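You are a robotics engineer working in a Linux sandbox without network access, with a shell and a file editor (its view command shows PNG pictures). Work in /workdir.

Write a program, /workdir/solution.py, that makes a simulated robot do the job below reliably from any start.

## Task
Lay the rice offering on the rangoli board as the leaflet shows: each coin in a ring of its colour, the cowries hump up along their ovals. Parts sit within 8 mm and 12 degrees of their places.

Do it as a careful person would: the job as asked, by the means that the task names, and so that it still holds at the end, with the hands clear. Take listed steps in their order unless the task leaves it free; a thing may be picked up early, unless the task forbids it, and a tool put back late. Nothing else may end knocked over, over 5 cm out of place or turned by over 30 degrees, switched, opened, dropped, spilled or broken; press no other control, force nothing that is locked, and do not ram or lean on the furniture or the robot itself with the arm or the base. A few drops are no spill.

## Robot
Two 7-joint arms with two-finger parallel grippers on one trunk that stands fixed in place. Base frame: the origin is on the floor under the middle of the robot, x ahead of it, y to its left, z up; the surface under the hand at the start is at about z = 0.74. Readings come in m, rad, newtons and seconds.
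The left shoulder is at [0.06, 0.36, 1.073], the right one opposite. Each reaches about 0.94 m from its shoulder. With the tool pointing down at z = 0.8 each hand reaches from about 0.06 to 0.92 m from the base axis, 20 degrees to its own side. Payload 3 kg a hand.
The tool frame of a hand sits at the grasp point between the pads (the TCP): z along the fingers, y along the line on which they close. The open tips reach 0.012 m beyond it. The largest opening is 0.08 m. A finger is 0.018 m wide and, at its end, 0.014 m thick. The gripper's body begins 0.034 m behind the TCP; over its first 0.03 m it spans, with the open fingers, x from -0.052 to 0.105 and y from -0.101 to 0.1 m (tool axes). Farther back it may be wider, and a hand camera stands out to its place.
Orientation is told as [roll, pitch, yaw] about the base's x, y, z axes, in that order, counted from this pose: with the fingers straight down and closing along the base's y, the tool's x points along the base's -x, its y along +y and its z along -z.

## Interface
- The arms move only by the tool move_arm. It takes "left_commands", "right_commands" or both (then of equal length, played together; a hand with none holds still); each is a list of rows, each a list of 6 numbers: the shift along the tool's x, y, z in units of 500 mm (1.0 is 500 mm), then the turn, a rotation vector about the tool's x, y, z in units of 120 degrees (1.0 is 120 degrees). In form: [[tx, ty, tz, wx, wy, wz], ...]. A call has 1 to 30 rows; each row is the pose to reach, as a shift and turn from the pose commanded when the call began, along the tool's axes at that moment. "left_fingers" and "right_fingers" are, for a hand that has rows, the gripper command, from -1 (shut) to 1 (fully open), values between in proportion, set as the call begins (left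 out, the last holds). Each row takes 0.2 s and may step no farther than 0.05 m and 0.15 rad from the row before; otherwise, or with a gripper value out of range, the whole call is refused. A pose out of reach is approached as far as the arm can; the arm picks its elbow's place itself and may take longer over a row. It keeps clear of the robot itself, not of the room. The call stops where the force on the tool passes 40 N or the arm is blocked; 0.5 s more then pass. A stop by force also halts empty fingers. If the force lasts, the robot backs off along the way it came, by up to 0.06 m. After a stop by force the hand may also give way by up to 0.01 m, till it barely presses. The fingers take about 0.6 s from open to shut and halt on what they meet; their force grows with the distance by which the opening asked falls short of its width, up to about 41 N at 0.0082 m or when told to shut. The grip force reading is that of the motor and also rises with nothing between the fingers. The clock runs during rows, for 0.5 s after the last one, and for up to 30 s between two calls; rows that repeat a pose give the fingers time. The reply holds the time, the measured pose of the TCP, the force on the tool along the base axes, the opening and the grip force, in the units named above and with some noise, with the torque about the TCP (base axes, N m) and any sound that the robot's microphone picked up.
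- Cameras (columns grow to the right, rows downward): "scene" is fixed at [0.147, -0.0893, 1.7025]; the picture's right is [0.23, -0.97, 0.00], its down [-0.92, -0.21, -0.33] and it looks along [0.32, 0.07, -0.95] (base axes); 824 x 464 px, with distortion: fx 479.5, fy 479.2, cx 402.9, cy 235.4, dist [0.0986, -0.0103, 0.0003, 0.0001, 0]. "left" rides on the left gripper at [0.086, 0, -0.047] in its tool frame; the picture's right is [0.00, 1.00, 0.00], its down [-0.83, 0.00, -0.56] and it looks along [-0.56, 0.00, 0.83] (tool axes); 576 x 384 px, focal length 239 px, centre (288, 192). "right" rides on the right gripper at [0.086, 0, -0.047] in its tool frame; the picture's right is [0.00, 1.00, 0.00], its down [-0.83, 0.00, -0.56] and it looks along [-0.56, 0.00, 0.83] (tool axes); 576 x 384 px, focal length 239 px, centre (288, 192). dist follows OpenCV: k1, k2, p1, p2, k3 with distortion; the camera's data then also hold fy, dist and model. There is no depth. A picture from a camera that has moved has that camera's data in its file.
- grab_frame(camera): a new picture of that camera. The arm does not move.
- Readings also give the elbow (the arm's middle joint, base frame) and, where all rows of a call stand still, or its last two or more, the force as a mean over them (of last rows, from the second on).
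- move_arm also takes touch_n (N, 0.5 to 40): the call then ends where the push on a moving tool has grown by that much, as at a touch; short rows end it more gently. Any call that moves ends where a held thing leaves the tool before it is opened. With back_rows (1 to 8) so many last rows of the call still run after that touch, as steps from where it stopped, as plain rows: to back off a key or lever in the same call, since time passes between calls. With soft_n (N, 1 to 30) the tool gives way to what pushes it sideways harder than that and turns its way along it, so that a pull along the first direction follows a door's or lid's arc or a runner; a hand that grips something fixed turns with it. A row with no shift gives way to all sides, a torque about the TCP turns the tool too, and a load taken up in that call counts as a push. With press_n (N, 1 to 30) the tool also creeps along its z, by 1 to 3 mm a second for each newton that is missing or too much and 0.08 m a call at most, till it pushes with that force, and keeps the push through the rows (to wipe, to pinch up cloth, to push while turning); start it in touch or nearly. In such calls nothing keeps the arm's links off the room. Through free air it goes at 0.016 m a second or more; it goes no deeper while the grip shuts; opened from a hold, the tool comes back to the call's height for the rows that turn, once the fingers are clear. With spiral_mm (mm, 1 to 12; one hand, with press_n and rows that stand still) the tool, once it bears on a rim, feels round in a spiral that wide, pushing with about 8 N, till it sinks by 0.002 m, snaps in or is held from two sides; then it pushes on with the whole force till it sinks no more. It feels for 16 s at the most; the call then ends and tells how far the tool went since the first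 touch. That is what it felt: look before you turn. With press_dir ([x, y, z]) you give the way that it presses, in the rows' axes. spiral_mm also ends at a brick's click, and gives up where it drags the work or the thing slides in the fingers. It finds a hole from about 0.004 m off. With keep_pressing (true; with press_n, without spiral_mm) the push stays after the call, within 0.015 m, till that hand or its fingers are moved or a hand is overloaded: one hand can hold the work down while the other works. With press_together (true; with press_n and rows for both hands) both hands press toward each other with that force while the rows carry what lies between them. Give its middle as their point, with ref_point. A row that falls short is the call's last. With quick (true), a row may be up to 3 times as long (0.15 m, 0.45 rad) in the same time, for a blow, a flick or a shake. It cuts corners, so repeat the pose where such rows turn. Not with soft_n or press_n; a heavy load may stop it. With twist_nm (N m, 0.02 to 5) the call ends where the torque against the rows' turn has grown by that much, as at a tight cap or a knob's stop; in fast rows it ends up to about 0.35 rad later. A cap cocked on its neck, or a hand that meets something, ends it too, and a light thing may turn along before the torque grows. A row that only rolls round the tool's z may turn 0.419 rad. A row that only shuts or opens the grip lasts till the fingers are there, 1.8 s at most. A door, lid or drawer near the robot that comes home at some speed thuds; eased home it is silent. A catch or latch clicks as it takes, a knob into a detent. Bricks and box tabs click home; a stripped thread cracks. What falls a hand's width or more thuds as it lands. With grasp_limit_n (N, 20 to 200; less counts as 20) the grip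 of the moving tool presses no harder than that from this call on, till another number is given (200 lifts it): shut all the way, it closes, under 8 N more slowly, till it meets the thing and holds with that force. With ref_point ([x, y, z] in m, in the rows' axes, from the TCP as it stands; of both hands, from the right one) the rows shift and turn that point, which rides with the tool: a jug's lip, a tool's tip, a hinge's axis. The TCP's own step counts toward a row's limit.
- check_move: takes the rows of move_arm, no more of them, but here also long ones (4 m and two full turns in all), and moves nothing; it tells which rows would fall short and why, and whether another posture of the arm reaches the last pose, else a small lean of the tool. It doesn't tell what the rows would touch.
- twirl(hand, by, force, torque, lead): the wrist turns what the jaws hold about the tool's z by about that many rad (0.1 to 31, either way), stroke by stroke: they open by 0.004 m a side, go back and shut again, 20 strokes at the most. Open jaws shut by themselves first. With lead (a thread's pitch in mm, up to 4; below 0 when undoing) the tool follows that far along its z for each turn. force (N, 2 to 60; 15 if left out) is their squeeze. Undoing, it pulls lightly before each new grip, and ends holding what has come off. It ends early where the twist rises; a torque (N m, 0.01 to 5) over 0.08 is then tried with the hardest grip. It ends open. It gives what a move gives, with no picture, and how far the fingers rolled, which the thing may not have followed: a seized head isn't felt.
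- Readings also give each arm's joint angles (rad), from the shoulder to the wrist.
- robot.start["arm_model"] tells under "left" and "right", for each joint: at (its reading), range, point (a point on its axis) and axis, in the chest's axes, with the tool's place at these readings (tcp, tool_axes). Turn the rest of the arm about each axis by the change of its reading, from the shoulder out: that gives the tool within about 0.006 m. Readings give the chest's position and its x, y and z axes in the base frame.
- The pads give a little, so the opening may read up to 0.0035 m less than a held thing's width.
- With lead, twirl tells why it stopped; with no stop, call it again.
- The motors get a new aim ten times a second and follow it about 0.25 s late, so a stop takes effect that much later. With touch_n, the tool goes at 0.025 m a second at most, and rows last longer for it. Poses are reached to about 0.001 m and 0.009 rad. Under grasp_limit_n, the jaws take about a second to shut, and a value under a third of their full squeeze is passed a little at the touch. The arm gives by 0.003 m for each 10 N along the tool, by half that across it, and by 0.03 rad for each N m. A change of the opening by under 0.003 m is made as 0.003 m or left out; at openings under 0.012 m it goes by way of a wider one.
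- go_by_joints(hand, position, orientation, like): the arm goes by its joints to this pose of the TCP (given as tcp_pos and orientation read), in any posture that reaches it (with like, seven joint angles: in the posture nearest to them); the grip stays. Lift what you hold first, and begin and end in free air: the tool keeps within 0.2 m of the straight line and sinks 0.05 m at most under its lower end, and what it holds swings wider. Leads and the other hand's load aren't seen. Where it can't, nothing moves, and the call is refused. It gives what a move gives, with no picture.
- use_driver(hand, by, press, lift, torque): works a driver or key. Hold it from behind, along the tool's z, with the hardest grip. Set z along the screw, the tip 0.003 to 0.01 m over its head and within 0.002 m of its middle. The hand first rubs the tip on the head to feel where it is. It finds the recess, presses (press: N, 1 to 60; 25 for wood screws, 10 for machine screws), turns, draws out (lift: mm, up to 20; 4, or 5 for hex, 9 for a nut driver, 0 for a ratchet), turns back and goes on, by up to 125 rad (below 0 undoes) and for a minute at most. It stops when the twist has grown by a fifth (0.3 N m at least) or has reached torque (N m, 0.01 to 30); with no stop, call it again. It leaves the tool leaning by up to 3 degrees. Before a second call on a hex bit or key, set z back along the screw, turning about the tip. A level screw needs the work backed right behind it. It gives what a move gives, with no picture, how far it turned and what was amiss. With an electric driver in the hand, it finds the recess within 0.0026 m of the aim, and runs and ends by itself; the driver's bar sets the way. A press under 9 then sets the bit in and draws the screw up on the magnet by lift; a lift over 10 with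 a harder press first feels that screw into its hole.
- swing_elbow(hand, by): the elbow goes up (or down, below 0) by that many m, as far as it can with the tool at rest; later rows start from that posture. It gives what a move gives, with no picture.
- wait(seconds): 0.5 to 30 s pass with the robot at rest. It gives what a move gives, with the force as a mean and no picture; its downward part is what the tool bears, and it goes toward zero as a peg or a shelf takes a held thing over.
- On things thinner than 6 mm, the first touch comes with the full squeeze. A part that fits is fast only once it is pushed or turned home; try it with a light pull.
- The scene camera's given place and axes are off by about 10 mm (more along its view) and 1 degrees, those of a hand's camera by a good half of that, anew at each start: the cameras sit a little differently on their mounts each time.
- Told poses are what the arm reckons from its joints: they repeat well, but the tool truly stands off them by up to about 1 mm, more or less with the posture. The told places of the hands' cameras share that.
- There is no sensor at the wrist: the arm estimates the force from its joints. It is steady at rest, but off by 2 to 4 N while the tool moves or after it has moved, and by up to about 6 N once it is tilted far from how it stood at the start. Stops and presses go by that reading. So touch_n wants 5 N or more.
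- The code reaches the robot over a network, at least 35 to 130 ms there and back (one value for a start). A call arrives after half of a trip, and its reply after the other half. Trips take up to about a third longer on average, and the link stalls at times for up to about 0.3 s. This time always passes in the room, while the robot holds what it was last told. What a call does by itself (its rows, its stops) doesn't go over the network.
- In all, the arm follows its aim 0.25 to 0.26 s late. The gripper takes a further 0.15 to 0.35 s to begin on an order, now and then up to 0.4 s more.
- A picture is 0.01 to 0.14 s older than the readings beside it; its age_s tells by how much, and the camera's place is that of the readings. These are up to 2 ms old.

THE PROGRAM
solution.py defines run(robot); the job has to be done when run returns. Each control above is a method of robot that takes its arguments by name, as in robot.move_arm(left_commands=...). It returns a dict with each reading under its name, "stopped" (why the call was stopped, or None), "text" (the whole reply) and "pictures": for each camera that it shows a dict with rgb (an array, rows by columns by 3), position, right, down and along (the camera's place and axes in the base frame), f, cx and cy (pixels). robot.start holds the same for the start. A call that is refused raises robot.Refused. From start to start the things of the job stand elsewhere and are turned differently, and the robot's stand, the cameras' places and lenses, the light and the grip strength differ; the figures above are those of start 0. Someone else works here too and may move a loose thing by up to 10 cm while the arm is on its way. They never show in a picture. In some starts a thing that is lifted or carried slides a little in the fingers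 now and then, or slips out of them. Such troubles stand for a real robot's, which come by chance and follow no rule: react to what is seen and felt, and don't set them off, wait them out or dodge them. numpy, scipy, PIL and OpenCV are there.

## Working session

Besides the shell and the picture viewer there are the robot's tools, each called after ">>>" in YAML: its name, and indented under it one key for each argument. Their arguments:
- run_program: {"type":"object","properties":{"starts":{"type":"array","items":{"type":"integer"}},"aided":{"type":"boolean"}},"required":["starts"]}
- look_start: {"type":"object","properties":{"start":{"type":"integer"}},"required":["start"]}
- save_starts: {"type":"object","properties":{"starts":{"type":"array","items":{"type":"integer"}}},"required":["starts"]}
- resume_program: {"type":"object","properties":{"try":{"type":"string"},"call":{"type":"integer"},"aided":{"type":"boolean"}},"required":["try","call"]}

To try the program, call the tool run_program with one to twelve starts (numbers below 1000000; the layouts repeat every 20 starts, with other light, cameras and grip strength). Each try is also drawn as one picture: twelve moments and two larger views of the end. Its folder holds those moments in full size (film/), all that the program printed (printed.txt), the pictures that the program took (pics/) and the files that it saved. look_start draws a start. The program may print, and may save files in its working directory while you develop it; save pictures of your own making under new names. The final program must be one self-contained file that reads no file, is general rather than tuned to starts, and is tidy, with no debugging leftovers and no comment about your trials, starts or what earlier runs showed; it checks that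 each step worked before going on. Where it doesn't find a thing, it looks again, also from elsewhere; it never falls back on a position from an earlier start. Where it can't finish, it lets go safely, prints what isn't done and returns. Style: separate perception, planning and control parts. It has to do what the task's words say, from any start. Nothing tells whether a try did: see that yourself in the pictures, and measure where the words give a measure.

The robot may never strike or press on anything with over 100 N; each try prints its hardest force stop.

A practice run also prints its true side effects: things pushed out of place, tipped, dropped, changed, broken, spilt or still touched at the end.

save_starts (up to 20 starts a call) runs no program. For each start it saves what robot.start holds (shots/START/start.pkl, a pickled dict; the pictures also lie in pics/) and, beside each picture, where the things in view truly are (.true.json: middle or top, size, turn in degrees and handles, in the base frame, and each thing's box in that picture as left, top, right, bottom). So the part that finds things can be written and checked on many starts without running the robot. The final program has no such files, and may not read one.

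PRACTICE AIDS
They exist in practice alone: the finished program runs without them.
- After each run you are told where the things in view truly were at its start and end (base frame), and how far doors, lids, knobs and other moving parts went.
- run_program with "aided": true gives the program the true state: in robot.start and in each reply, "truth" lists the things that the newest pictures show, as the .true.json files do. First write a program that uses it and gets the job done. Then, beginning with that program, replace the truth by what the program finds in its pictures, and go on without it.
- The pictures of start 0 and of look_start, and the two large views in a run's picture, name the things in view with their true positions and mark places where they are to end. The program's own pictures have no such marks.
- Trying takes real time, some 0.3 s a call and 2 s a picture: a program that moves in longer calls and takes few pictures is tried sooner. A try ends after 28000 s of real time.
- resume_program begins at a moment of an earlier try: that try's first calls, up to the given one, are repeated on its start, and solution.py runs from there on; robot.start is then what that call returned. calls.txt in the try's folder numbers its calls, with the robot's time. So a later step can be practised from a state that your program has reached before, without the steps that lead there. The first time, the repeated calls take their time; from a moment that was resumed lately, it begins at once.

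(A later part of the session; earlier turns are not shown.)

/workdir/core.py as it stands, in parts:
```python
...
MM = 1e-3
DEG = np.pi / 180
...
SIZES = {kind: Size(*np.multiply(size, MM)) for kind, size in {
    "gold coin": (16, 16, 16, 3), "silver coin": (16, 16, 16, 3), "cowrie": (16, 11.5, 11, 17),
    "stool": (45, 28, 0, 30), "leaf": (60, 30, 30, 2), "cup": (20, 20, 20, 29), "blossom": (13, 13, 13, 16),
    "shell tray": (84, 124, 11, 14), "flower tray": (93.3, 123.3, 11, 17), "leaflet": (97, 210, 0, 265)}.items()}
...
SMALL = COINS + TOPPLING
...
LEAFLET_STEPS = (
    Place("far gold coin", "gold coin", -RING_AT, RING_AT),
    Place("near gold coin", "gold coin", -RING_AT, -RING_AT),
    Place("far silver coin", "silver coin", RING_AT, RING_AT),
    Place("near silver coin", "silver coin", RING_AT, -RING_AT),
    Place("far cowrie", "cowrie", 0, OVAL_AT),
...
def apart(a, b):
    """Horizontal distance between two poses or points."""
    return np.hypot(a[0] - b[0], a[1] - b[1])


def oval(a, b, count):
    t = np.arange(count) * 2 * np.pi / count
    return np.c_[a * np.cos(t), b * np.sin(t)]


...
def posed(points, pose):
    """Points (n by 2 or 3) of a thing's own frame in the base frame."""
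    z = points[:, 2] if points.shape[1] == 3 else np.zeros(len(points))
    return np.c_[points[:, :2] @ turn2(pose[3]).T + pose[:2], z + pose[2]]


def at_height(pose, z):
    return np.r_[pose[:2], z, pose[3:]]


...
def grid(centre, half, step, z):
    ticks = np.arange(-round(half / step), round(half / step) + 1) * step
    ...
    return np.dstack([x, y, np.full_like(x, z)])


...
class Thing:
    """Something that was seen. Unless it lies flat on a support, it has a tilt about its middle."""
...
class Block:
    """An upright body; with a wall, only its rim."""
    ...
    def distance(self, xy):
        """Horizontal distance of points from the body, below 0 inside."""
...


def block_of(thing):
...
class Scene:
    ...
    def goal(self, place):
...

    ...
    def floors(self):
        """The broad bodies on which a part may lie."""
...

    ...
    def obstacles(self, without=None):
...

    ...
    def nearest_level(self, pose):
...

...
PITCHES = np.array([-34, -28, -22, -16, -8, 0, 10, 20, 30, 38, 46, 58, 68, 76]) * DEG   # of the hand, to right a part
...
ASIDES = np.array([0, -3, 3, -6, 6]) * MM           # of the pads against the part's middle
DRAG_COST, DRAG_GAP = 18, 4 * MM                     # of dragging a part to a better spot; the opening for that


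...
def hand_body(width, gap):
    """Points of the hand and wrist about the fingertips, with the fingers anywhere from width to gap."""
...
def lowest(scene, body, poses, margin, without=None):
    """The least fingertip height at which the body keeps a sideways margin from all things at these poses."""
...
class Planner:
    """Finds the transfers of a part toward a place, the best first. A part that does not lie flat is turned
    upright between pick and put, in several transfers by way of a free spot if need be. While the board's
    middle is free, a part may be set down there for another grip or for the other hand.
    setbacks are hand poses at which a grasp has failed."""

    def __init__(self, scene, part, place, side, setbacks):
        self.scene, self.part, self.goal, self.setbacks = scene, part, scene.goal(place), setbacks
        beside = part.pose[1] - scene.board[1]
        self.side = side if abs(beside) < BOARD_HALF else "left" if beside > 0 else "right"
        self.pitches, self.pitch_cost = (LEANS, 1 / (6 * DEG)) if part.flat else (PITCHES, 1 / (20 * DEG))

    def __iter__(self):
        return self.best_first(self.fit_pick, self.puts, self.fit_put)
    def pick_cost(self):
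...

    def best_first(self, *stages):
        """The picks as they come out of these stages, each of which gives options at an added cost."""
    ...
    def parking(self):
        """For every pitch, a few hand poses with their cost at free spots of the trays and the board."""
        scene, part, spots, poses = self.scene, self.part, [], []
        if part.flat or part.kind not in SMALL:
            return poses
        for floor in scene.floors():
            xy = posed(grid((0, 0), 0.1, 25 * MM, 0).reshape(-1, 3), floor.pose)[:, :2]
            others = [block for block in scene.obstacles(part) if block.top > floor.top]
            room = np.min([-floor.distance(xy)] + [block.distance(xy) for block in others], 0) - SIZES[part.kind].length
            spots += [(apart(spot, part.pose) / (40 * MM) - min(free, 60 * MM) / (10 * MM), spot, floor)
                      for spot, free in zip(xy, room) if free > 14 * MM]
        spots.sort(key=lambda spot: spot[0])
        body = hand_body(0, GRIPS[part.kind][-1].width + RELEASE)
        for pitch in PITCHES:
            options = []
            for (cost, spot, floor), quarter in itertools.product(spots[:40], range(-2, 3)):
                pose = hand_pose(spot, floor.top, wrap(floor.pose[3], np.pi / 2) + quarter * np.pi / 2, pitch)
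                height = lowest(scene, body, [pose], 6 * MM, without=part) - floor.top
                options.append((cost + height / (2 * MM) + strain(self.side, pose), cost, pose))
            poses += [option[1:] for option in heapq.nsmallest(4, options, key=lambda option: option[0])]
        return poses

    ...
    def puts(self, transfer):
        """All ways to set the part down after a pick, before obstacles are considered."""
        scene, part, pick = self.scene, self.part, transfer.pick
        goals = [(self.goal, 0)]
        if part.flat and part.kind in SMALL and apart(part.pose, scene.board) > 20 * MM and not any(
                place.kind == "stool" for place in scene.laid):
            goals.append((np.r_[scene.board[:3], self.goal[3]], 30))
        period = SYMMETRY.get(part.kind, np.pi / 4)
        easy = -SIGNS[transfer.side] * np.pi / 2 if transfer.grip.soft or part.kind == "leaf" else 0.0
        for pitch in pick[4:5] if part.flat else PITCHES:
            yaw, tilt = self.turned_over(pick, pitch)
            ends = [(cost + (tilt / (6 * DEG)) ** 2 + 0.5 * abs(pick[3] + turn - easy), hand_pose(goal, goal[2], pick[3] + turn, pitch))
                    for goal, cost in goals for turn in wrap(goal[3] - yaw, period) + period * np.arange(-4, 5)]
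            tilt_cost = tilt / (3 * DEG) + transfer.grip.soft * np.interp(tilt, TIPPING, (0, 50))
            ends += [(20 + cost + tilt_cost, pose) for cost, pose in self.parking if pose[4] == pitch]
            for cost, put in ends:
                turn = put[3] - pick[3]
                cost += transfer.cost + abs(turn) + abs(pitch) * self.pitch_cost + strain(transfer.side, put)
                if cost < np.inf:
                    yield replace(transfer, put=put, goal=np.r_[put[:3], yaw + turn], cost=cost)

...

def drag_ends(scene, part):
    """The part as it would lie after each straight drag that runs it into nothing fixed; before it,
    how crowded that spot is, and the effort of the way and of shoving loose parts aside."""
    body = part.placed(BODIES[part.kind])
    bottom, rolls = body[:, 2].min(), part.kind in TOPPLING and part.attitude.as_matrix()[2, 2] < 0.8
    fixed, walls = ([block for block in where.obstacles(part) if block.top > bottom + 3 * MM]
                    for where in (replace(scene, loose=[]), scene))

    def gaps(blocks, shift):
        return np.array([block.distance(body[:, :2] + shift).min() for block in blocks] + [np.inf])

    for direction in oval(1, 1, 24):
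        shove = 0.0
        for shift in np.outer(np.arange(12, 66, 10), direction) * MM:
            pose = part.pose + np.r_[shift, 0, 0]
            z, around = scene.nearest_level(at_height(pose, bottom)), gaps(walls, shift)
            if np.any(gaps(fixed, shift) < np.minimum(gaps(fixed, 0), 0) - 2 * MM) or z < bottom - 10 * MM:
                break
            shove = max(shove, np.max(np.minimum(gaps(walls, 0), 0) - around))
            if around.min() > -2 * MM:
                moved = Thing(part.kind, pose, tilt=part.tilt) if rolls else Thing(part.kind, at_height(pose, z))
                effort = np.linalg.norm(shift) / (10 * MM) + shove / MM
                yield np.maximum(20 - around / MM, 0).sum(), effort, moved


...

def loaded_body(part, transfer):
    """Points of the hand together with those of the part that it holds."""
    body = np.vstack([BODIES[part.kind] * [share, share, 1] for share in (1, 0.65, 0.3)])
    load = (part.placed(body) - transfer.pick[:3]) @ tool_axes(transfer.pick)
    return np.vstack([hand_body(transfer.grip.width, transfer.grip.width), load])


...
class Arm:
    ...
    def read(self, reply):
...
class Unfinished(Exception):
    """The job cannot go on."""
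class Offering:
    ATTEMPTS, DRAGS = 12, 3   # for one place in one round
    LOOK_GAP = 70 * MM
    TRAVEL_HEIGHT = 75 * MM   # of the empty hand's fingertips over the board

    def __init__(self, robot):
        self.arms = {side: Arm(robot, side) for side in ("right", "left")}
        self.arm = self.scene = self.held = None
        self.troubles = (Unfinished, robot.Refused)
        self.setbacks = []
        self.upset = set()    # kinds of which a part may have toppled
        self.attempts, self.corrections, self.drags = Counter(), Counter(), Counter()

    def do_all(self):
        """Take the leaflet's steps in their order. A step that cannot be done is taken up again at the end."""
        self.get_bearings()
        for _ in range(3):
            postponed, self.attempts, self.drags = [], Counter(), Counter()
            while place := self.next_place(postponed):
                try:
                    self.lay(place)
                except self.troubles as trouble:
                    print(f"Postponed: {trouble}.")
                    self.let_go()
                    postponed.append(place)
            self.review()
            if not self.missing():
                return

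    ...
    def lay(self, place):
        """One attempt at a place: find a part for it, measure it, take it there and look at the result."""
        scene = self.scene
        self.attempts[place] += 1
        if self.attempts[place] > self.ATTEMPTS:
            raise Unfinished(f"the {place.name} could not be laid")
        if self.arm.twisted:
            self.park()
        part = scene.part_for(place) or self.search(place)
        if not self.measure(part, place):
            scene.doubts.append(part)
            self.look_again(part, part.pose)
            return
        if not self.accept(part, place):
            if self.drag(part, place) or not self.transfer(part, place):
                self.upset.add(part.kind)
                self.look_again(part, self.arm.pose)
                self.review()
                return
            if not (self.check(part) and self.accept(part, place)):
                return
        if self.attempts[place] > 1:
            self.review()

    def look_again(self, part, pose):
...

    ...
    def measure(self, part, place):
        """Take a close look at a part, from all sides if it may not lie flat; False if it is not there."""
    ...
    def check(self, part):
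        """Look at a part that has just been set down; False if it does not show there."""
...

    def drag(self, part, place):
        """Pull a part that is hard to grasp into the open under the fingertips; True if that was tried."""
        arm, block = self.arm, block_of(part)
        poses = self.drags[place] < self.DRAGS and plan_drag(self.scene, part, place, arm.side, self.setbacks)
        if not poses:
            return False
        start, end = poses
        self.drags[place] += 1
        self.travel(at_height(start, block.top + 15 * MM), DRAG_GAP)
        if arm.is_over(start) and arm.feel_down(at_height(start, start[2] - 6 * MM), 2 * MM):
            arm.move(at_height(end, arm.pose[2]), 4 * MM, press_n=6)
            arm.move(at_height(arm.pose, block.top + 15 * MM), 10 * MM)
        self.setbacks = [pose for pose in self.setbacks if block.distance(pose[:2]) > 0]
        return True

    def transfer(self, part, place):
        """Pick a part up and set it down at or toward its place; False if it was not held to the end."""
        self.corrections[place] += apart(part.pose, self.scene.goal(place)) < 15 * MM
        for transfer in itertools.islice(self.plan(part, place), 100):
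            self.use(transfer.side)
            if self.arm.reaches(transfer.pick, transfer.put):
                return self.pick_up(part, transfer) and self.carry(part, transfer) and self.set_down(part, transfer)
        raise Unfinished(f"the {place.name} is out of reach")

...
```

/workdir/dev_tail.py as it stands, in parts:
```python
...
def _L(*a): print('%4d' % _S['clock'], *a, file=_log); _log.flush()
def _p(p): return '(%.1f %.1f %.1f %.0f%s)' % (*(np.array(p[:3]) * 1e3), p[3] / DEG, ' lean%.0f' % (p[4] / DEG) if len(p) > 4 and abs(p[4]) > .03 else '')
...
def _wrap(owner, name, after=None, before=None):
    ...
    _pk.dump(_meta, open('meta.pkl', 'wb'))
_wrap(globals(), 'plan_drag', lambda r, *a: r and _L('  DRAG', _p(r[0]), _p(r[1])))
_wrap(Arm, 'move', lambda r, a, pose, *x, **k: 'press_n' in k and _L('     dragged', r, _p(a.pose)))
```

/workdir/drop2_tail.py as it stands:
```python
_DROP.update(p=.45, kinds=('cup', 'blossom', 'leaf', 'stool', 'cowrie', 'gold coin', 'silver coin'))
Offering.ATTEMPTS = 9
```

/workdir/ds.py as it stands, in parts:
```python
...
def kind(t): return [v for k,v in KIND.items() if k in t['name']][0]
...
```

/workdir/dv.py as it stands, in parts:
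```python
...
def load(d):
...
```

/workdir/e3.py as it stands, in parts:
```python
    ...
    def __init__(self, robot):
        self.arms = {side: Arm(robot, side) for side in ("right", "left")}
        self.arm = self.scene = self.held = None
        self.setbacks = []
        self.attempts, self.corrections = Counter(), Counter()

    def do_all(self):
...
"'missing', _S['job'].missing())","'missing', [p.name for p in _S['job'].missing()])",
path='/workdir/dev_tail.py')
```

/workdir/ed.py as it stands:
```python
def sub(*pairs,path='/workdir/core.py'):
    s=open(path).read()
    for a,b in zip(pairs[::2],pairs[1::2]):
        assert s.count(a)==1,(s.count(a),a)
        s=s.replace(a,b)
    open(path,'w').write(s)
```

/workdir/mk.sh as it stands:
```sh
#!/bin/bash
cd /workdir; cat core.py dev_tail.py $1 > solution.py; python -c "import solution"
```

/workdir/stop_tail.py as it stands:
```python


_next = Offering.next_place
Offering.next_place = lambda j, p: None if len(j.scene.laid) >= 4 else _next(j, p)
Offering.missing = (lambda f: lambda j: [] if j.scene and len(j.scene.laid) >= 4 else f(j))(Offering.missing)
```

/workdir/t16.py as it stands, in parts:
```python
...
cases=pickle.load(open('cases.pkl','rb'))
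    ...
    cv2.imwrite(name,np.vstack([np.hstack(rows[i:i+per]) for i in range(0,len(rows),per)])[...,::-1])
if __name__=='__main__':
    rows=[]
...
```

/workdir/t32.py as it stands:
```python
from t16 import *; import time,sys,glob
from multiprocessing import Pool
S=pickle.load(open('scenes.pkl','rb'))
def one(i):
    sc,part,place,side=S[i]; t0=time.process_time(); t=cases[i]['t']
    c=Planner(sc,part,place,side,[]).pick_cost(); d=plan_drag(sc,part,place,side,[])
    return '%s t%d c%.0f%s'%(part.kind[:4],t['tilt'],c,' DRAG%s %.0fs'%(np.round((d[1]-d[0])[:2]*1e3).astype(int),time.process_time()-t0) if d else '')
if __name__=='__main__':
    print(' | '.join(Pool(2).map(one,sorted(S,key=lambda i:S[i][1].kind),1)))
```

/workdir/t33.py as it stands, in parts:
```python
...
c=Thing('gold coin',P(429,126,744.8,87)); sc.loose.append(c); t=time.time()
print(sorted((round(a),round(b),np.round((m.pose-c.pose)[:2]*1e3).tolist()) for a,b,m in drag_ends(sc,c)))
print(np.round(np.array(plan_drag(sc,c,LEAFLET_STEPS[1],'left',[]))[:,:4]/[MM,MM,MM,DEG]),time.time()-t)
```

```bash
cd /workdir && python - <<'E'
from ed import sub
sub('''    for direction in oval(1, 1, 24):
        shove = 0.0
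        for shift in np.outer(np.arange(12, 66, 10), direction) * MM:
            pose = part.pose + np.r_[shift, 0, 0]
            z, around = scene.nearest_level(at_height(pose, bottom)), gaps(walls, shift)
            if np.any(gaps(fixed, shift) < np.minimum(gaps(fixed, 0), 0) - 2 * MM) or z < bottom - 10 * MM:
                break
            shove = max(shove, np.max(np.minimum(gaps(walls, 0), 0) - around))
            if around.min() > -2 * MM:
                moved = Thing(part.kind, pose, tilt=part.tilt) if rolls else Thing(part.kind, at_height(pose, z))
                effort = np.linalg.norm(shift) / (10 * MM) + shove / MM
                yield np.maximum(20 - around / MM, 0).sum(), effort, moved
''','''    on_fixed, on_walls = (np.minimum(gaps(blocks, 0), 0) for blocks in (fixed, walls))
    for direction in oval(1, 1, 24):
        shove = 0.0
        for steps in range(1, 43):
            shift = steps * 1.5 * MM * direction
            pose = part.pose + np.r_[shift, 0, 0]
            z, around = scene.nearest_level(at_height(pose, bottom)), gaps(walls, shift)
            if np.any(gaps(fixed, shift) < on_fixed - 2 * MM) or z < bottom - 10 * MM:
                break
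            shove = max(shove, np.max(on_walls - around))
            if steps % 7 == 0 and around.min() > -2 * MM:
                moved = Thing(part.kind, pose, tilt=part.tilt) if rolls else Thing(part.kind, at_height(pose, z))
                yield np.maximum(20 - around / MM, 0).sum(), steps / 7 + shove / MM, moved
''')
E
python t33.py; python t32.py | tr '|' '\n' | grep -E "DRAG|c[2-9][0-9]" | tr '\n' '|'; ./mk.sh stop_tail.py
```

```text
[(22, 10, [0.0, 52.0]), (26, 16, [-14.0, 51.0]), (27, 17, [-16.0, 61.0]), (28, 17, [45.0, 45.0]), (29, 9, [14.0, 51.0]), (30, 9, [0.0, 42.0]), (30, 11, [0.0, 63.0]), (30, 17, [-31.0, 55.0]), (31, 8, [11.0, 41.0]), (36, 15, [-42.0, 0.0]), (36, 17, [-45.0, 45.0]), (37, 17, [55.0, 32.0]), (39, 10, [16.0, 61.0]), (42, 17, [32.0, 55.0]), (43, 4, [18.0, -11.0]), (43, 11, [41.0, -11.0]), (44, 3, [3.0, 10.0]), (45, 1, [-7.0, -7.0]), (45, 3, [-5.0, -9.0]), (46, 1, [7.0, -7.0]), (46, 1, [9.0, -5.0]), (46, 2, [5.0, -9.0]), (46, 16, [52.0, 0.0])]
[[429. 126. 748. -17.]
 [443. 177. 748. -17.]] 25.789350986480713
blos t90 c46 | cowr t26 c71 DRAG[-21  36] 29s | cowr t127 c84 DRAG[18 11] 45s | cowr t26 c28 DRAG[ 0 52] 15s | gold t17 c27 DRAG[ 10 -18] 44s | gold t19 c79 DRAG[  0 -11] 45s | gold t23 c22 |
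```

>>> resume_program:
  try: "028_start115"
  call: 72
  aided: true

```text
start 115: the program ran to its end; ended at 1820 s after 532 calls; force stops 1, the hardest at 40 N; side effects: none; picture: runs/031_start115/film.png
truly, at the start (base frame, m): painted rangoli board middle [0.535, -0.08, 0.75], turned -96.0 degrees; large gold coin middle [0.411, 0.217, 0.755], turned -93.0 degrees; large gold coin middle [0.514, 0.213, 0.755], turned -93.0 degrees; large silver coin middle [0.566, 0.21, 0.755], turned -93.0 degrees; large silver coin middle [0.462, 0.215, 0.755], turned -93.0 degrees; large money cowrie middle [0.407, 0.146, 0.753], turned -93.0 degrees; large money cowrie middle [0.459, 0.143, 0.753], turned 87.0 degrees; large money cowrie middle [0.511, 0.141, 0.753], turned -93.0 degrees; large money cowrie middle [0.563, 0.138, 0.753], turned 87.0 degrees; double jasmine blossom middle [0.448, -0.342, 0.753], turned -98.0 degrees; double jasmine blossom middle [0.441, -0.389, 0.753], turned -98.0 degrees; oblong brass stool middle [0.593, -0.357, 0.76], turned -98.0 degrees; narrow betel leaf middle [0.522, -0.346, 0.754], turned -98.0 degrees; heaped rice cup middle [0.455, -0.288, 0.759], turned -98.0 degrees; leaf and flower tray middle [0.526, -0.347, 0.748], turned -98.0 degrees; coin and shell tray middle [0.487, 0.178, 0.747], turned -93.0 degrees
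truly, at the end (base frame, m): painted rangoli board middle [0.535, -0.079, 0.75], turned -96.0 degrees; large gold coin middle [0.43, 0.126, 0.746], turned -94.0 degrees; large gold coin middle [0.637, 0.005, 0.761], turned -97.0 degrees; large silver coin middle [0.619, -0.182, 0.761], turned -96.0 degrees; large silver coin middle [0.432, -0.163, 0.761], turned -96.0 degrees; large money cowrie middle [0.407, 0.146, 0.753], turned -93.0 degrees; large money cowrie middle [0.459, 0.144, 0.753], turned 87.0 degrees; large money cowrie middle [0.525, -0.178, 0.769], turned -6.0 degrees; large money cowrie middle [0.633, -0.09, 0.769], turned 84.0 degrees; double jasmine blossom middle [0.448, -0.342, 0.753], turned -98.0 degrees; double jasmine blossom middle [0.441, -0.389, 0.753], turned -98.0 degrees; oblong brass stool middle [0.593, -0.357, 0.76], turned -98.0 degrees; narrow betel leaf middle [0.522, -0.346, 0.754], turned -98.0 degrees; heaped rice cup middle [0.455, -0.288, 0.759], turned -98.0 degrees; leaf and flower tray middle [0.526, -0.347, 0.748], turned -98.0 degrees; coin and shell tray middle [0.487, 0.178, 0.747], turned -93.0 degrees
Postponed: the far gold coin could not be laid.
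Postponed: the near gold coin could not be laid.
The offering is laid.
```

```bash
cd /workdir; grep -v "SURVEY\|board share" runs/031_start115/log.txt | cut -c1-150 | sed -n 5,40p
```

```text
 220    fit calibrate_camera #27 leaflet (733.8 -51.6 739.6 8) 0.64 
 220 CAL True leaflet [708. -80.] left (534.5 -79.5 759.6 -96) | err -0.5 0.5 z740 dyaw 0 [-1. -5. -1.]
 220 == far gold coin (636.8 4.5 759.6 -96)
 229    fit inspect #29 gold coin (427.1 126.9 753.6 87) 1.15 | err -2.9 0.9 z745
 231    fit inspect #31 gold coin (420.2 128.2 753.6 87) 0.96 | err -9.8 2.2 z745
 231    tri z 744.8 mismatch 1.5
 231   inspect True (429.6 126.4 744.6 87) | err -0.4 0.4 z745
 231   plan left (432.6 126.4 745.3 0) (639.8 4.4 760.3 -3) open 46 cost 157.1 touchdown
 247      stop : the force on the tool changed by as much z753.3 F [0.5, 0.0, 0.0]
 249      stop : the force on the tool changed by as much z753.2 F [-0.5, 0.3, 1.0]
 250   pick FAILED (433.0 126.6 753.3 0) gap 46.0 0.1N
 253 == far gold coin (636.8 4.5 759.6 -96)
 272   examine #47 gold coin (428.8 125.3 744.1 87) tilt 7 @112 1.65 | err -1.2 -0.7 z745
 272   plan left (431.8 125.3 745.3 0) (639.8 4.4 760.3 -3) open 46 cost 169.1 touchdown
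 308      stop : the force on the tool changed by as much z753.5 F [-0.3, -0.9, -0.9]
 309      stop : the force on the tool changed by as much z753.5 F [-0.8, -1.4, -0.6]
 310   pick FAILED (432.2 125.2 753.6 0) gap 46.0 0.1N
 313 == far gold coin (636.8 4.5 759.6 -96)
 332   examine #64 gold coin (429.0 125.8 744.2 87) tilt 2 @45 1.62 | err -1.0 -0.2 z745
 332   plan left (432.0 125.8 745.3 0) (639.8 4.4 760.3 -2) open 46 cost 178.1 touchdown
 366      stop : the force on the tool changed by as much z753.3 F [1.0, -2.1, -0.5]
 367      stop : the force on the tool changed by as much z753.3 F [1.2, -1.8, -0.8]
 368   pick FAILED (432.0 125.2 753.4 -0) gap 46.0 0.0N
 371 == far gold coin (636.8 4.5 759.6 -96)
 390   examine #81 gold coin (429.0 125.9 744.2 87) tilt 3 @42 1.59 | err -1.0 -0.1 z745
 390   plan left (432.0 125.9 745.3 0) (639.8 4.4 760.3 -3) open 46 cost 193.1 touchdown
 425      stop : the force on the tool changed by as much z753.0 F [-1.6, -0.5, -1.0]
 426      stop : the force on the tool changed by as much z753.1 F [-1.4, -0.3, -0.3]
 427   pick FAILED (432.1 125.5 753.1 0) gap 46.0 0.0N
 430 == far gold coin (636.8 4.5 759.6 -96)
 448   examine #98 gold coin (428.7 125.3 744.2 87) tilt 7 @107 1.62 | err -1.3 -0.7 z745
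 448   plan left (431.7 125.3 745.3 0) (639.8 4.4 760.3 -2) open 46 cost 205.1 touchdown
 484      stop : the force on the tool changed by as much z753.2 F [0.0, -0.4, 3.4]
 485      stop : the force on the tool changed by as much z753.2 F [0.7, -1.1, 2.3]
 486   pick FAILED (431.4 124.9 753.2 -0) gap 46.0 0.1N
 489 == far gold coin (636.8 4.5 759.6 -96)
```

```bash
cd /workdir && grep -n "passed its limit\|40 N\|blocked" -B4 -A3 runs/031_start115/log.txt | grep -v SURVEY | cut -c1-170 | head -20; grep -c DRAG runs/031_start115/log.txt; grep SURVEY runs/031_start115/log.txt | sed -n 2p | cut -c1-900
```

```text
189-1658   plan left (565.5 210.4 752.1 30) (618.6 -181.8 760.0 27) open 46 cost 0.9 
190-1665   pick True (565.5 210.6 752.2 30) gap 30.4 17.5N
191-1673    board share 0.75 shift 0.5
192-1673   carry True (618.8 -182.2 777.9 27) gap 30.4 17.5N
193:1678      stop : the force on the tool passed its limit a z760.4 F [1.6, -2.1, 1.5]
194-1681   put (618.9 -182.2 761.5 28) gap 40.7
195-1684    board share 0.84 shift 0.2
196-1684    fit check #467 silver coin (619.4 -181.3 759.6 84) 1.27 | err 0.4 0.7 z760
0
 220  SURVEY #27 flower(525.2 -345.8 739.6 82)1.26| err -0.8 1.2 z740 dyaw -0; shell (485.4 177.6 739.6 87)1.33| err -1.6 -0.4 z740 dyaw 0; silver(565.7 210.3 753.6 87)1.42| err -0.3 0.3 z754; silver(461.7 215.1 753.6 87)1.41| err -0.3 0.1 z754; gold c(430.3 128.5 753.6 87)1.15| err 0.3 2.5 z745; cowrie(510.2 140.8 744.6 267)1.09| err -0.8 -0.2 z745 dyaw 0; cowrie(562.1 137.7 744.6 88)1.00| err -0.9 -0.3 z745 dyaw 1; cowrie(406.0 145.5 744.6 269)0.99| err -1.0 -0.5 z745 dyaw 2; cowrie(457.9 142.4 744.6 89)0.99| err -1.1 -0.6 z745 dyaw 2; cup(456.3 -287.4 744.6 82)1.37| err 1.3 0.6 z745; leaf(522.3 -343.6 756.6 262)1.14| err 0.3 2.4 z750 dyaw -0; blosso(440.5 -387.8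 744.6 82)1.13| err -0.5 1.2 z745; blosso(448.7 -339.8 744.6 82)1.12| err 0.7 2.2 z745; stool(592.5 -355.8 744.6 82)0.92| err -0.5 1.2 z745 dyaw -0;
```

```bash
cd /workdir && grep -H "passed its limit" runs/0[123]*/log.txt | cut -c1-140; cat runs/031_start115/printed.txt; sed -n '/^46[0-7] /p' runs/031_start115/calls.txt | tr '\n' ';'; grep -c "  put " runs/02[0-8]*/log.txt | awk -F: '{s+=$2} END {print s}'
```

```text
runs/017_start40/log.txt:   STOP [0.4617 0.1189 0.7723] the force on the tool passed its limit at 114
runs/017_start40/log.txt:   STOP [0.4606 0.1195 0.7722] the force on the tool passed its limit at 119
runs/017_start40/log.txt:   STOP [0.4609 0.118  0.7721] the force on the tool passed its limit at 40 
runs/017_start40/log.txt:   STOP [0.4604 0.1202 0.7727] the force on the tool passed its limit at 56 
runs/017_start40/log.txt:   STOP [0.4607 0.1203 0.7729] the force on the tool passed its limit at 40 
runs/017_start40/log.txt:   STOP [0.461  0.1201 0.7721] the force on the tool passed its limit at 104
runs/017_start40/log.txt:   STOP [ 0.333  -0.2332  0.7595]  the force on the tool passed its limit at 48
runs/017_start41/log.txt:   STOP [ 0.3388 -0.2025  0.7654]  the force on the tool passed its limit at 40
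runs/017_start41/log.txt:   STOP [ 0.3388 -0.2018  0.7655]  the force on the tool passed its limit at 40
runs/017_start43/log.txt:   STOP [0.4228 0.0564 0.7854] the force on the tool passed its limit at 44 
runs/017_start43/log.txt:   STOP [0.4208 0.0573 0.7851] the force on the tool passed its limit at 40 
runs/017_start44/log.txt:   STOP [0.4277 0.1726 0.773 ] the force on the tool passed its limit at 94 
runs/017_start44/log.txt:   STOP [0.4283 0.1737 0.7725] the force on the tool passed its limit at 95 
runs/017_start44/log.txt:   STOP [0.4287 0.1737 0.773 ] the force on the tool passed its limit at 46 
runs/017_start44/log.txt:   STOP [0.4291 0.1718 0.7727] the force on the tool passed its limit at 62 
runs/017_start48/log.txt:   STOP [0.5164 0.2217 0.7654] the force on the tool passed its limit at 40 
runs/017_start55/log.txt:   STOP [0.384  0.1523 0.7657] the force on the tool passed its limit at 40 
runs/017_start59/log.txt:   STOP [ 0.4758 -0.2244  0.7815]  the force on the tool passed its limit at 40
runs/020_start67/log.txt:  17      stop : the force on the tool passed its limit a z760.6 F [-1.7, 0.5, 1.2]
runs/022_start81/log.txt:  18      stop : the force on the tool passed its limit a z760.3 F [0.3, 0.3, -0.4]
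runs/031_start115/log.txt:1678      stop : the force on the tool passed its limit a z760.4 F [1.6, -2.1, 1.5]
Postponed: the far gold coin could not be laid.
Postponed: the near gold coin could not be laid.
The offering is laid.
460 1451.5 s move_arm;461 1453.2 s move_arm;462 1454.6 s move_arm;463 1454.8 s grab_frame;464 1460.3 s move_arm;465 1463.5 s move_arm;466 1463.6 s grab_frame;467 1467.5 s move_arm;560
```

```bash
cd /workdir && sed -i 's/^Offering.ATTEMPTS = 9/Offering.ATTEMPTS = 7/' drop2_tail.py && cat > stop_tail.py <<'E'


_next = Offering.next_place
Offering.next_place = lambda j, p: None if p or len(j.scene.laid) >= 2 else _next(j, p)
Offering.missing = (lambda f: lambda j: [] if j.scene and (len(j.scene.laid) >= 2 or max(j.attempts.values(), default=0) > 7) else f(j))(Offering.missing)
E
./mk.sh "drop_tail.py drop2_tail.py stop_tail.py"
```

```text
(no output)
```

>>> run_program:
  starts: [115]
  aided: true

```text
start 115: the program ran to its end; ended at 601 s after 172 calls; force stops 0; side effects: none; picture: runs/032_start115/film.png
truly, at the start (base frame, m): painted rangoli board middle [0.535, -0.08, 0.75], turned -96.0 degrees; large gold coin middle [0.411, 0.217, 0.755], turned -93.0 degrees; large gold coin middle [0.514, 0.213, 0.755], turned -93.0 degrees; large silver coin middle [0.566, 0.21, 0.755], turned -93.0 degrees; large silver coin middle [0.462, 0.215, 0.755], turned -93.0 degrees; large money cowrie middle [0.407, 0.146, 0.753], turned -93.0 degrees; large money cowrie middle [0.459, 0.143, 0.753], turned 87.0 degrees; large money cowrie middle [0.511, 0.141, 0.753], turned -93.0 degrees; large money cowrie middle [0.563, 0.138, 0.753], turned 87.0 degrees; double jasmine blossom middle [0.448, -0.342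, 0.753], turned -98.0 degrees; double jasmine blossom middle [0.441, -0.389, 0.753], turned -98.0 degrees; oblong brass stool middle [0.593, -0.357, 0.76], turned -98.0 degrees; narrow betel leaf middle [0.522, -0.346, 0.754], turned -98.0 degrees; heaped rice cup middle [0.455, -0.288, 0.759], turned -98.0 degrees; leaf and flower tray middle [0.526, -0.347, 0.748], turned -98.0 degrees; coin and shell tray middle [0.487, 0.178, 0.747], turned -93.0 degrees
truly, at the end (base frame, m): painted rangoli board middle [0.535, -0.08, 0.75], turned -96.0 degrees; large gold coin middle [0.488, 0.193, 0.755], turned -86.0 degrees; large gold coin middle [0.677, 0.106, 0.746], turned -98.0 degrees; large silver coin middle [0.644, 0.203, 0.755], turned -86.0 degrees; large silver coin middle [0.54, 0.197, 0.755], turned -86.0 degrees; large money cowrie middle [0.493, 0.123, 0.753], turned -86.0 degrees; large money cowrie middle [0.545, 0.126, 0.753], turned 94.0 degrees; large money cowrie middle [0.598, 0.129, 0.753], turned -87.0 degrees; large money cowrie middle [0.65, 0.132, 0.753], turned 93.0 degrees; double jasmine blossom middle [0.448, -0.342, 0.753], turned -98.0 degrees; double jasmine blossom middle [0.441, -0.389, 0.753], turned -98.0 degrees; oblong brass stool middle [0.593, -0.357, 0.76], turned -98.0 degrees; narrow betel leaf middle [0.522, -0.346, 0.754], turned -98.0 degrees; heaped rice cup middle [0.455, -0.288, 0.759], turned -98.0 degrees; leaf and flower tray middle [0.526, -0.347, 0.748], turned -98.0 degrees; coin and shell tray middle [0.57, 0.164, 0.747], turned -86.0 degrees
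Postponed: the far gold coin could not be laid.
The offering is laid.
```

```bash
cd /workdir; grep -v "SURVEY\|board share" runs/032_start115/log.txt | cut -c1-150 | sed -n '/DROP/,$p' | head -40
```

```text
  95   DROP gold coin (579.8 101.0 779.7 29) (597.4 72.0 778.0 28)
  95   carry LOST (597.4 72.0 778.0 28) gap 42.6 0.0N
  99 == far gold coin (636.8 4.4 759.7 -96)
 109    fit inspect #43 gold coin (586.3 100.5 744.7 87) 1.33 | err 1.3 0.5 z745 TILT 20
 111    fit inspect #45 gold coin (592.8 99.3 744.7 87) 0.92 | err 7.8 -0.7 z745 TILT 20
 111    tri z 752.5 mismatch 1.0
 111   inspect False (592.8 99.3 744.7 87) | err 7.8 -0.7 z745 TILT 20
 127   examine #54 gold coin (584.5 100.6 749.5 87) tilt 21 @-178 1.75 | err -0.5 0.6 z745 TILT 20
 127   plan left (593.5 101.0 751.4 -178 lean30) (645.9 4.4 766.9 -180 lean30) open 46 cost 38.1 touchdown
 169   pick True (593.6 100.5 751.2 -177 lean30) gap 29.3 18.9N
 170      stop : the held thing left the tool; the comman z773.6 F [-0.1, -2.4, -1.2]
 170   carry LOST (593.3 101.4 775.2 -177 lean30) gap 0.8 0.2N
 179 == far gold coin (636.8 4.4 759.7 -96)
 190    fit inspect #66 gold coin (584.8 105.4 744.7 87) 1.24 | err 0.8 -0.6 z744 TILT 17
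 191    fit inspect #68 gold coin (586.9 105.2 744.7 87) 0.95 | err 2.9 -0.8 z744 TILT 17
 191    tri z 747.5 mismatch 0.4
 191   inspect True (586.0 105.3 744.7 87) | err 2.0 -0.7 z744 TILT 17
 191   DRAG (586.0 105.3 747.7 -26) (636.7 118.9 747.7 -26)
 223      stop : the force on the tool changed by as much z756.4 F [0.0, 0.2, -0.2]
 224      stop : the force on the tool changed by as much z756.4 F [-1.0, 0.4, -0.3]
 228      dragged True (636.5 117.3 756.1 -26)
 233 == far gold coin (636.8 4.4 759.7 -96)
 241    fit inspect #80 gold coin (633.5 119.1 744.7 92) 1.32 | err 0.5 0.1 z744 TILT 16
 242    fit inspect #82 gold coin (636.4 118.9 744.7 92) 1.06 | err 3.4 -0.1 z744 TILT 16
 242    tri z 748.4 mismatch 0.2
 242   inspect True (635.0 119.0 744.7 92) | err 2.0 0.0 z744 TILT 16
 242   DRAG (635.0 119.0 747.7 7) (680.5 92.8 747.7 7)
 271      stop : the force on the tool changed by as much z756.3 F [-1.8, -1.1, 0.5]
 273      stop : the force on the tool changed by as much z756.3 F [-1.9, -1.1, 0.1]
 277      dragged True (680.2 94.1 755.9 7)
 281 == far gold coin (636.8 4.4 759.7 -96)
 288    fit inspect #94 gold coin (677.8 95.3 744.7 92) 1.33 | err 0.8 0.3 z744 TILT 17
 291    fit inspect #97 gold coin (679.2 95.2 744.7 92) 1.26 | err 2.2 0.2 z744 TILT 17
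 291    tri z 749.2 mismatch 0.1
 291   inspect False (679.2 95.2 744.7 92) | err 2.2 0.2 z744 TILT 17
 310   examine #108 gold coin (676.2 95.1 748.7 92) tilt 19 @176 1.61 | err -0.8 0.1 z744 TILT 17
 310   plan left (683.3 90.3 755.8 -214 lean46) (643.6 -1.8 769.9 -223 lean38) open 46 cost 125.5 touchdown
 373      stop : the force on the tool changed by as much z755.8 F [1.3, 1.2, -1.1]
 374      stop : the force on the tool changed by as much z756.1 F [0.0, 2.4, -0.5]
 375   pick FAILED (683.8 91.1 759.7 -214 lean46) gap 46.0 0.0N
```

```bash
cd /workdir
cat > t34.py <<'E'
from t16 import *; import time,sys,glob
from multiprocessing import Pool
S=pickle.load(open('scenes.pkl','rb'))
def one(i):
    sc,part,place,side=S[i]; t=cases[i]['t']; P=Planner(sc,part,place,side,[])
    x=next(P.best_first(P.fit_pick)); c=x.cost
    if c<13: return ''
    o=[(Planner(replace(sc,loose=[p for p in sc.loose if p is not n]),part,place,side,[]).pick_cost(),n.kind[:4]) for n in sc.loose if n is not part and apart(n.pose,part.pose)<.085]
    al=Planner(replace(sc,loose=[part]),part,place,side,[]).pick_cost()
    need=lowest(sc,hand_body(x.grip.width,x.opening),[x.pick],.0005,part)-x.pick[2]
    return '%d %s t%d c%.0f lean%.0f need%.1f one:%s all:%.0f\n'%(i,part.kind[:4],t['tilt'],c,x.pick[4]/DEG,need*1e3,'%.0f %s'%min(o) if o else '-',al)
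if __name__=='__main__':
    print(''.join(Pool(2).map(one,sorted(S,key=lambda i:S[i][1].kind),1)))
E
time python t34.py; grep -v "SURVEY\|board share\|stop \|fit \|tri " runs/032_start115/log.txt | cut -c1-130 | tail -14
```

```text
8 blos t90 c46 lean10 need-1.9 one:- all:46
40 blos t90 c15 lean0 need-8.1 one:- all:15
4 cowr t28 c19 lean0 need-0.4 one:- all:19
14 cowr t38 c17 lean0 need-0.4 one:17 cowr all:17
18 cowr t20 c14 lean38 need-0.4 one:14 cowr all:14
19 cowr t28 c14 lean-8 need-0.4 one:14 cowr all:14
20 cowr t26 c71 lean46 need0.5 one:63 cowr all:63
27 cowr t127 c84 lean38 need0.5 one:- all:84
52 cowr t26 c28 lean30 need-0.4 one:12 cowr all:12
30 gold t17 c27 lean0 need-0.4 one:9 cowr all:9
41 gold t18 c17 lean20 need-0.7 one:15 cowr all:13
48 gold t19 c79 lean38 need1.4 one:31 cowr all:31
69 gold t23 c22 lean30 need-0.4 one:16 cowr all:16
15 leaf t6 c18 lean0 need-5.7 one:8 cup all:8
74 leaf t22 c19 lean-22 need-0.4 one:- all:19

 375   pick FAILED (683.8 91.1 759.7 -214 lean46) gap 46.0 0.0N
 387 == far gold coin (636.8 4.4 759.7 -96)
 408   examine #131 gold coin (676.3 95.1 748.7 92) tilt 17 @178 1.57 | err -0.7 0.1 z744 TILT 17
 408   plan left (685.1 94.7 753.7 -182 lean38) (645.5 3.0 769.2 -190 lean38) open 46 cost 138.5 touchdown
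 477   pick FAILED (686.2 92.6 761.7 -182 lean39) gap 45.6 0.0N
 480      short (686.2 92.6 916.8 -182 lean39) (687.1 94.1 908.7 -182 lean38)
 488 == far gold coin (636.8 4.4 759.7 -96)
 494      twisted [  98.   59. -116.  151.   53.   74.  -56.]
 500      swing None [0.4195, 0.4493, 1.0018] [-16. -26.   2. 156.   1.  50. -15.]
 519   examine #158 gold coin (676.3 104.7 748.0 91) tilt 14 @163 1.57 | err -0.7 -1.3 z744 TILT 15
 519   plan left (683.1 100.3 755.4 -212 lean46) (643.6 -1.3 769.7 -220 lean38) open 46 cost 127.3 touchdown
 582   pick FAILED (682.4 100.4 759.5 -213 lean46) gap 45.6 0.1N
 594 == far gold coin (636.8 4.4 759.7 -96)
 600 END calls 172 cpu 226 missing []
real	2m13.431s
user	4m24.324s
sys	0m0.108s
```

```bash
cd /workdir && sed -n '257,400p' runs/028_start115/log.txt | grep -v "SURVEY\|board share\|review\|tri " | cut -c1-135 | head -48
```

```text
1201   DROP stool (567.7 -235.3 811.7 83) (560.9 -200.4 811.9 83)
1201   carry LOST (560.9 -200.4 811.9 83) gap 67.6 0.1N
1211 == stool (534.7 -79.5 759.7 -95)
1216    fit inspect #458 stool (567.2 -261.9 744.7 90) 1.18 | err 1.2 -0.9 z740 dyaw -1
1217    fit inspect #460 stool (567.0 -265.5 744.7 91) 1.11 | err 1.0 -4.5 z740 dyaw 0
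1217   inspect True (567.5 -258.8 739.7 92) | err 1.5 2.2 z740 dyaw 1
1217   plan right (567.5 -258.8 757.1 92) (534.7 -79.5 777.1 85) open 70 cost 1.7 
1225   pick True (567.6 -258.8 757.6 91) gap 55.9 18.2N
1230   carry True (535.5 -79.3 794.4 85) gap 55.9 18.1N
1235   put (535.1 -79.7 777.9 85) gap 65.7
1237    fit check #472 stool (534.9 -81.0 759.7 85) 1.35 | err 0.9 1.0 z760 dyaw -0
1237   accept [1.6 0. ]
1242 == leaf (534.2 -84.4 789.7 -95)
1249    fit inspect #476 leaf (437.3 -278.0 744.7 86) 0.86 | err -0.7 -13.0 z740 dyaw 0 TILT 47
1251    fit inspect #478 leaf (443.7 -271.7 744.7 92) 0.85 | err 5.7 -6.7 z740 dyaw 6 TILT 47
1251   inspect False (443.7 -271.7 744.7 92) | err 5.7 -6.7 z740 dyaw 6 TILT 47
1266   examine #487 leaf (437.6 -264.9 767.1 85) tilt 46 @-92 1.40 | err -0.4 0.1 z740 dyaw -1 TILT 47
1266   plan right (436.3 -284.9 745.1 -96) (535.8 -64.5 790.1 83) open 73 cost 85.3 
1298      stop : the force on the tool changed by as much z768.6 F [0.5, 2.9, 1.5]
1300      stop : the force on the tool changed by as much z768.5 F [1.5, 1.4, 1.2]
1300   pick FAILED (438.6 -285.0 768.7 -96) gap 71.8 0.1N
1312 == leaf (534.2 -84.4 789.7 -95)
1331   examine #508 leaf (438.1 -265.4 767.1 85) tilt 46 @-92 1.40 | err 0.1 0.6 z740 dyaw -1 TILT 47
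1331   plan right (437.8 -273.9 749.8 -96 lean30) (535.7 -72.9 799.4 79 lean20) open 73 cost 87.0 
1363      stop : the force on the tool changed by as much z771.7 F [-0.6, -2.4, 1.0]
1365      stop : the force on the tool changed by as much z771.4 F [1.1, -0.9, 2.6]
1366   pick FAILED (438.1 -273.1 773.2 -96 lean30) gap 71.8 0.1N
1376 == leaf (534.2 -84.4 789.7 -95)
1393   examine #528 leaf (437.8 -264.8 767.8 86) tilt 48 @-93 1.38 | err 0.8 1.2 z740 dyaw -0 TILT 48
1393   plan right (438.1 -263.2 749.8 -95 lean30) (533.9 -86.0 794.8 84 lean30) open 73 cost 94.0 
1428      stop : the force on the tool changed by as much z755.7 F [-0.9, -2.2, 1.8]
1429      stop : the force on the tool changed by as much z755.7 F [-1.9, -1.5, 2.1]
1430   pick FAILED (437.9 -263.3 757.9 -95 lean30) gap 71.8 0.6N
1440 == leaf (534.2 -84.4 789.7 -95)
1459   examine #550 leaf (436.1 -267.5 767.7 86) tilt 47 @-93 1.38 | err 0.1 0.5 z740 dyaw -0 TILT 49
1459   plan right (434.0 -299.4 745.1 -95) (537.0 -52.6 790.1 84) open 73 cost 88.6 
1495      stop : the force on the tool changed by as much z768.5 F [1.3, 0.1, 2.1]
1496      stop : the force on the tool changed by as much z768.8 F [2.0, 3.5, 1.3]
1497   pick FAILED (434.2 -298.9 768.8 -95) gap 71.8 0.1N
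1508 == leaf (534.2 -84.4 789.7 -95)
1525   examine #571 leaf (435.2 -268.7 767.0 85) tilt 48 @-93 1.34 | err -0.8 -0.7 z741 dyaw -1 TILT 50
1525   plan right (437.0 -250.2 755.9 -96 lean38) (531.4 -101.0 801.2 80 lean30) open 70 cost 98.9 touchdown
1560      stop : the force on the tool changed by as much z754.4 F [2.0, -1.8, 1.4]
1570   pick FAILED (435.4 -249.4 755.7 -96 lean37) gap 69.5 0.2N
1581 == leaf (534.2 -84.4 789.7 -95)
1585      twisted [ 119.   36. -133.  154.   32.   57.  -39.]
1590      swing None [0.4206, -0.4516, 0.999] [-16. -25.   1. 156.   2.  50. -16.]
1606   examine #596 leaf (442.2 -276.4 760.6 88) tilt 34 @-91 1.44 | err 0.2 1.6 z739 dyaw 0 TILT 35
```

```bash
cd /workdir && cp core.py v/core_032_drag.py && python - <<'E'
from ed import sub
s=open('core.py').read()
def cut(a,b,new):
    global s
    i=s.index(a); j=s.index(b,i); s=s[:i]+new+s[j:]
cut("def drag_ends(scene, part):","def loaded_body(part, transfer):",'''def blocker_of(scene, part, side, setbacks):
    """The loose part that is worth putting aside because it keeps the fingers from this one, or None."""
    def cost(taken, without=None):
        rest = replace(scene, loose=[other for other in scene.loose if other is not without])
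        return Planner(rest, taken, None, side, setbacks).pick_cost()

    best, blocker = cost(part) - CLEARING_COST, None
    for other in scene.loose:
        near = other is not part and other.kind in SMALL and block_of(part).distance(other.pose[:2]) < 55 * MM
        if best > 0 and near and (total := cost(other) + cost(part, without=other)) < best:
            best, blocker = total, other
    return blocker


''')
cut("    def drag(self, part, place):","    def transfer(self, part, place):",'''    def make_room(self, part, place):
        """If another part keeps the fingers from this one, put that aside; True if this was tried."""
        blocker = self.attempts[place] % 3 == 2 and blocker_of(self.scene, part, self.arm.side, self.setbacks)
        if not blocker:
            return False
        if not (self.measure(blocker, None) and self.transfer(blocker, None) and self.check(blocker)):
            self.look_again(blocker, blocker.pose)
        return True

''')
open('core.py','w').write(s)
sub('''DRAG_COST, DRAG_GAP = 18, 4 * MM                     # of dragging a part to a better spot; the opening for that
''','''CLEARING_COST = 15                                  # of putting a part aside that is in the way of another
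''',
'''    ATTEMPTS, DRAGS = 12, 3   # for one place in one round
''','''    ATTEMPTS = 12             # for one place in one round
''',
'''        self.attempts, self.corrections, self.drags = Counter(), Counter(), Counter()
''','''        self.attempts, self.corrections = Counter(), Counter()
''',
'''            postponed, self.attempts, self.drags = [], Counter(), Counter()
''','''            postponed, self.attempts = [], Counter()
''',
'''            if self.drag(part, place) or not self.transfer(part, place):
''','''            if self.make_room(part, place):
                return
            self.corrections[place] += apart(part.pose, scene.goal(place)) < 15 * MM
            if not self.transfer(part, place):
''',
'''        """Pick a part up and set it down at or toward its place; False if it was not held to the end."""
        self.corrections[place] += apart(part.pose, self.scene.goal(place)) < 15 * MM
''','''        """Pick a part up and set it down at or toward its place; False if it was not held to the end."""
''',
'''        raise Unfinished(f"the {place.name} is out of reach")''','''        raise Unfinished(f"the {part.kind} is out of reach")''',
'''    middle is free, a part may be set down there for another grip or for the other hand.
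    setbacks are hand poses at which a grasp has failed."""
''','''    middle is free, a part may be set down there for another grip or for the other hand. With no place,
    the part goes to a free spot. setbacks are hand poses at which a grasp has failed."""
''',
'''        self.scene, self.part, self.goal, self.setbacks = scene, part, scene.goal(place), setbacks
''','''        self.scene, self.part, self.place, self.setbacks = scene, part, place, setbacks
''',
'''        if part.flat or part.kind not in SMALL:
            return poses
        for floor in scene.floors():
            xy = posed(grid((0, 0), 0.1, 25 * MM, 0).reshape(-1, 3), floor.pose)[:, :2]
            others = [block for block in scene.obstacles(part) if block.top > floor.top]
''','''        if part.kind not in SMALL or part.flat and self.place:
            return poses
        earlier = itertools.takewhile(lambda place: place.kind != part.kind, LEAFLET_STEPS)
        taken = scene.obstacles(part) + [Block(scene.goal(place), SIZES[place.kind]) for place in earlier]
        for floor in scene.floors():
            xy = posed(grid((0, 0), 0.1, 25 * MM, 0).reshape(-1, 3), floor.pose)[:, :2]
            others = [block for block in taken if block.top > floor.top]
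''',
'''        for pitch in PITCHES:
            options = []''','''        for pitch in self.pitches:
            options = []''',
'''        goals = [(self.goal, 0)]
        if part.flat and part.kind in SMALL and apart(part.pose, scene.board) > 20 * MM and not any(
                place.kind == "stool" for place in scene.laid):
            goals.append((np.r_[scene.board[:3], self.goal[3]], 30))
''','''        goals = [(scene.goal(self.place), 0)] if self.place else []
        middle_free = apart(part.pose, scene.board) > 20 * MM and all(place.kind != "stool" for place in scene.laid)
        if part.flat and part.kind in SMALL and middle_free:
            goals += [(np.r_[scene.board[:3], goal[3]], 30) for goal, _ in goals]
''')
s=open('dev_tail.py').read()
s=s[:s.index("_wrap(globals(), 'plan_drag'")]+"_wrap(globals(), 'blocker_of', lambda r, *a: r and _L('  BLOCKER', r.kind, _p(r.pose)))\n"
open('dev_tail.py','w').write(s)
E
python - <<'E'
s=open('/workdir/t33.py').read(); s=s[:s.index("print(sorted")]+'''print(Planner(sc,c,None,'left',[]).pick_cost()); b=blocker_of(sc,c,'left',[]); print(b,time.time()-t)
if b: x=next(iter(Planner(sc,b,None,'left',[]))); print(x.pick[:4]/[MM,MM,MM,DEG],x.put[:4]/[MM,MM,MM,DEG],x.cost,time.time()-t)
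'''
open('/workdir/t33.py','w').write(s)
E
python t33.py; sed -n '41,75p' runs/028_start115/log.txt | grep "plan\|pick\|exam" | cut -c1-140
```

```text
155.39325912202247
Thing(kind='cowrie', pose=array([0.407     , 0.146     , 0.7448    , 1.51843645]), score=0.0, tilt=None) 11.468539476394653
[407.  146.  748.2 -93. ] [512.7501642  -52.52374103 763.2        -96.        ] 26.98577252327943 13.807377576828003
 162   plan left (432.7 126.2 745.4 0) (453.4 22.5 760.4 -3) open 46 cost 157.0 touchdown
 175   pick FAILED (432.6 125.9 753.1 -0) gap 44.8 0.1N
 199   examine #96 gold coin (428.6 125.5 744.0 87) tilt 6 @120 1.60 | err -1.4 -0.5 z745
 199   plan left (431.6 125.5 745.4 0) (453.4 22.5 760.4 -3) open 46 cost 169.0 touchdown
 232   pick FAILED (431.4 125.4 753.4 -0) gap 46.4 0.1N
 256   examine #115 gold coin (428.8 125.2 744.0 87) tilt 7 @110 1.52 | err -1.2 -0.8 z745
 256   plan left (431.8 125.2 745.4 0) (453.4 22.5 760.4 -3) open 46 cost 181.0 touchdown
 288   pick FAILED (431.3 125.0 753.4 -0) gap 46.4 0.1N
```

```bash
cd /workdir && python - <<'E'
from ed import sub
sub('''        blocker = self.attempts[place] % 3 == 2 and blocker_of(self.scene, part, self.arm.side, self.setbacks)
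        if not blocker:
            return False
''','''        if self.clearings[place] >= self.CLEARINGS:
            return False
        blocker = blocker_of(self.scene, part, self.arm.side, self.setbacks)
        if blocker is None:
            return False
        self.clearings[place] += 1
''','''    ATTEMPTS = 12             # for one place in one round
''','''    ATTEMPTS = 12             # for one place in one round
    CLEARINGS = 3             # for one place
''','''        self.attempts, self.corrections = Counter(), Counter()
''','''        self.attempts, self.corrections, self.clearings = Counter(), Counter(), Counter()
''')
E
sed -i 's/> 7)/> 5)/' stop_tail.py; echo "Offering.ATTEMPTS = 5" >> stop_tail.py; ./mk.sh stop_tail.py
```

```text
(no output)
```

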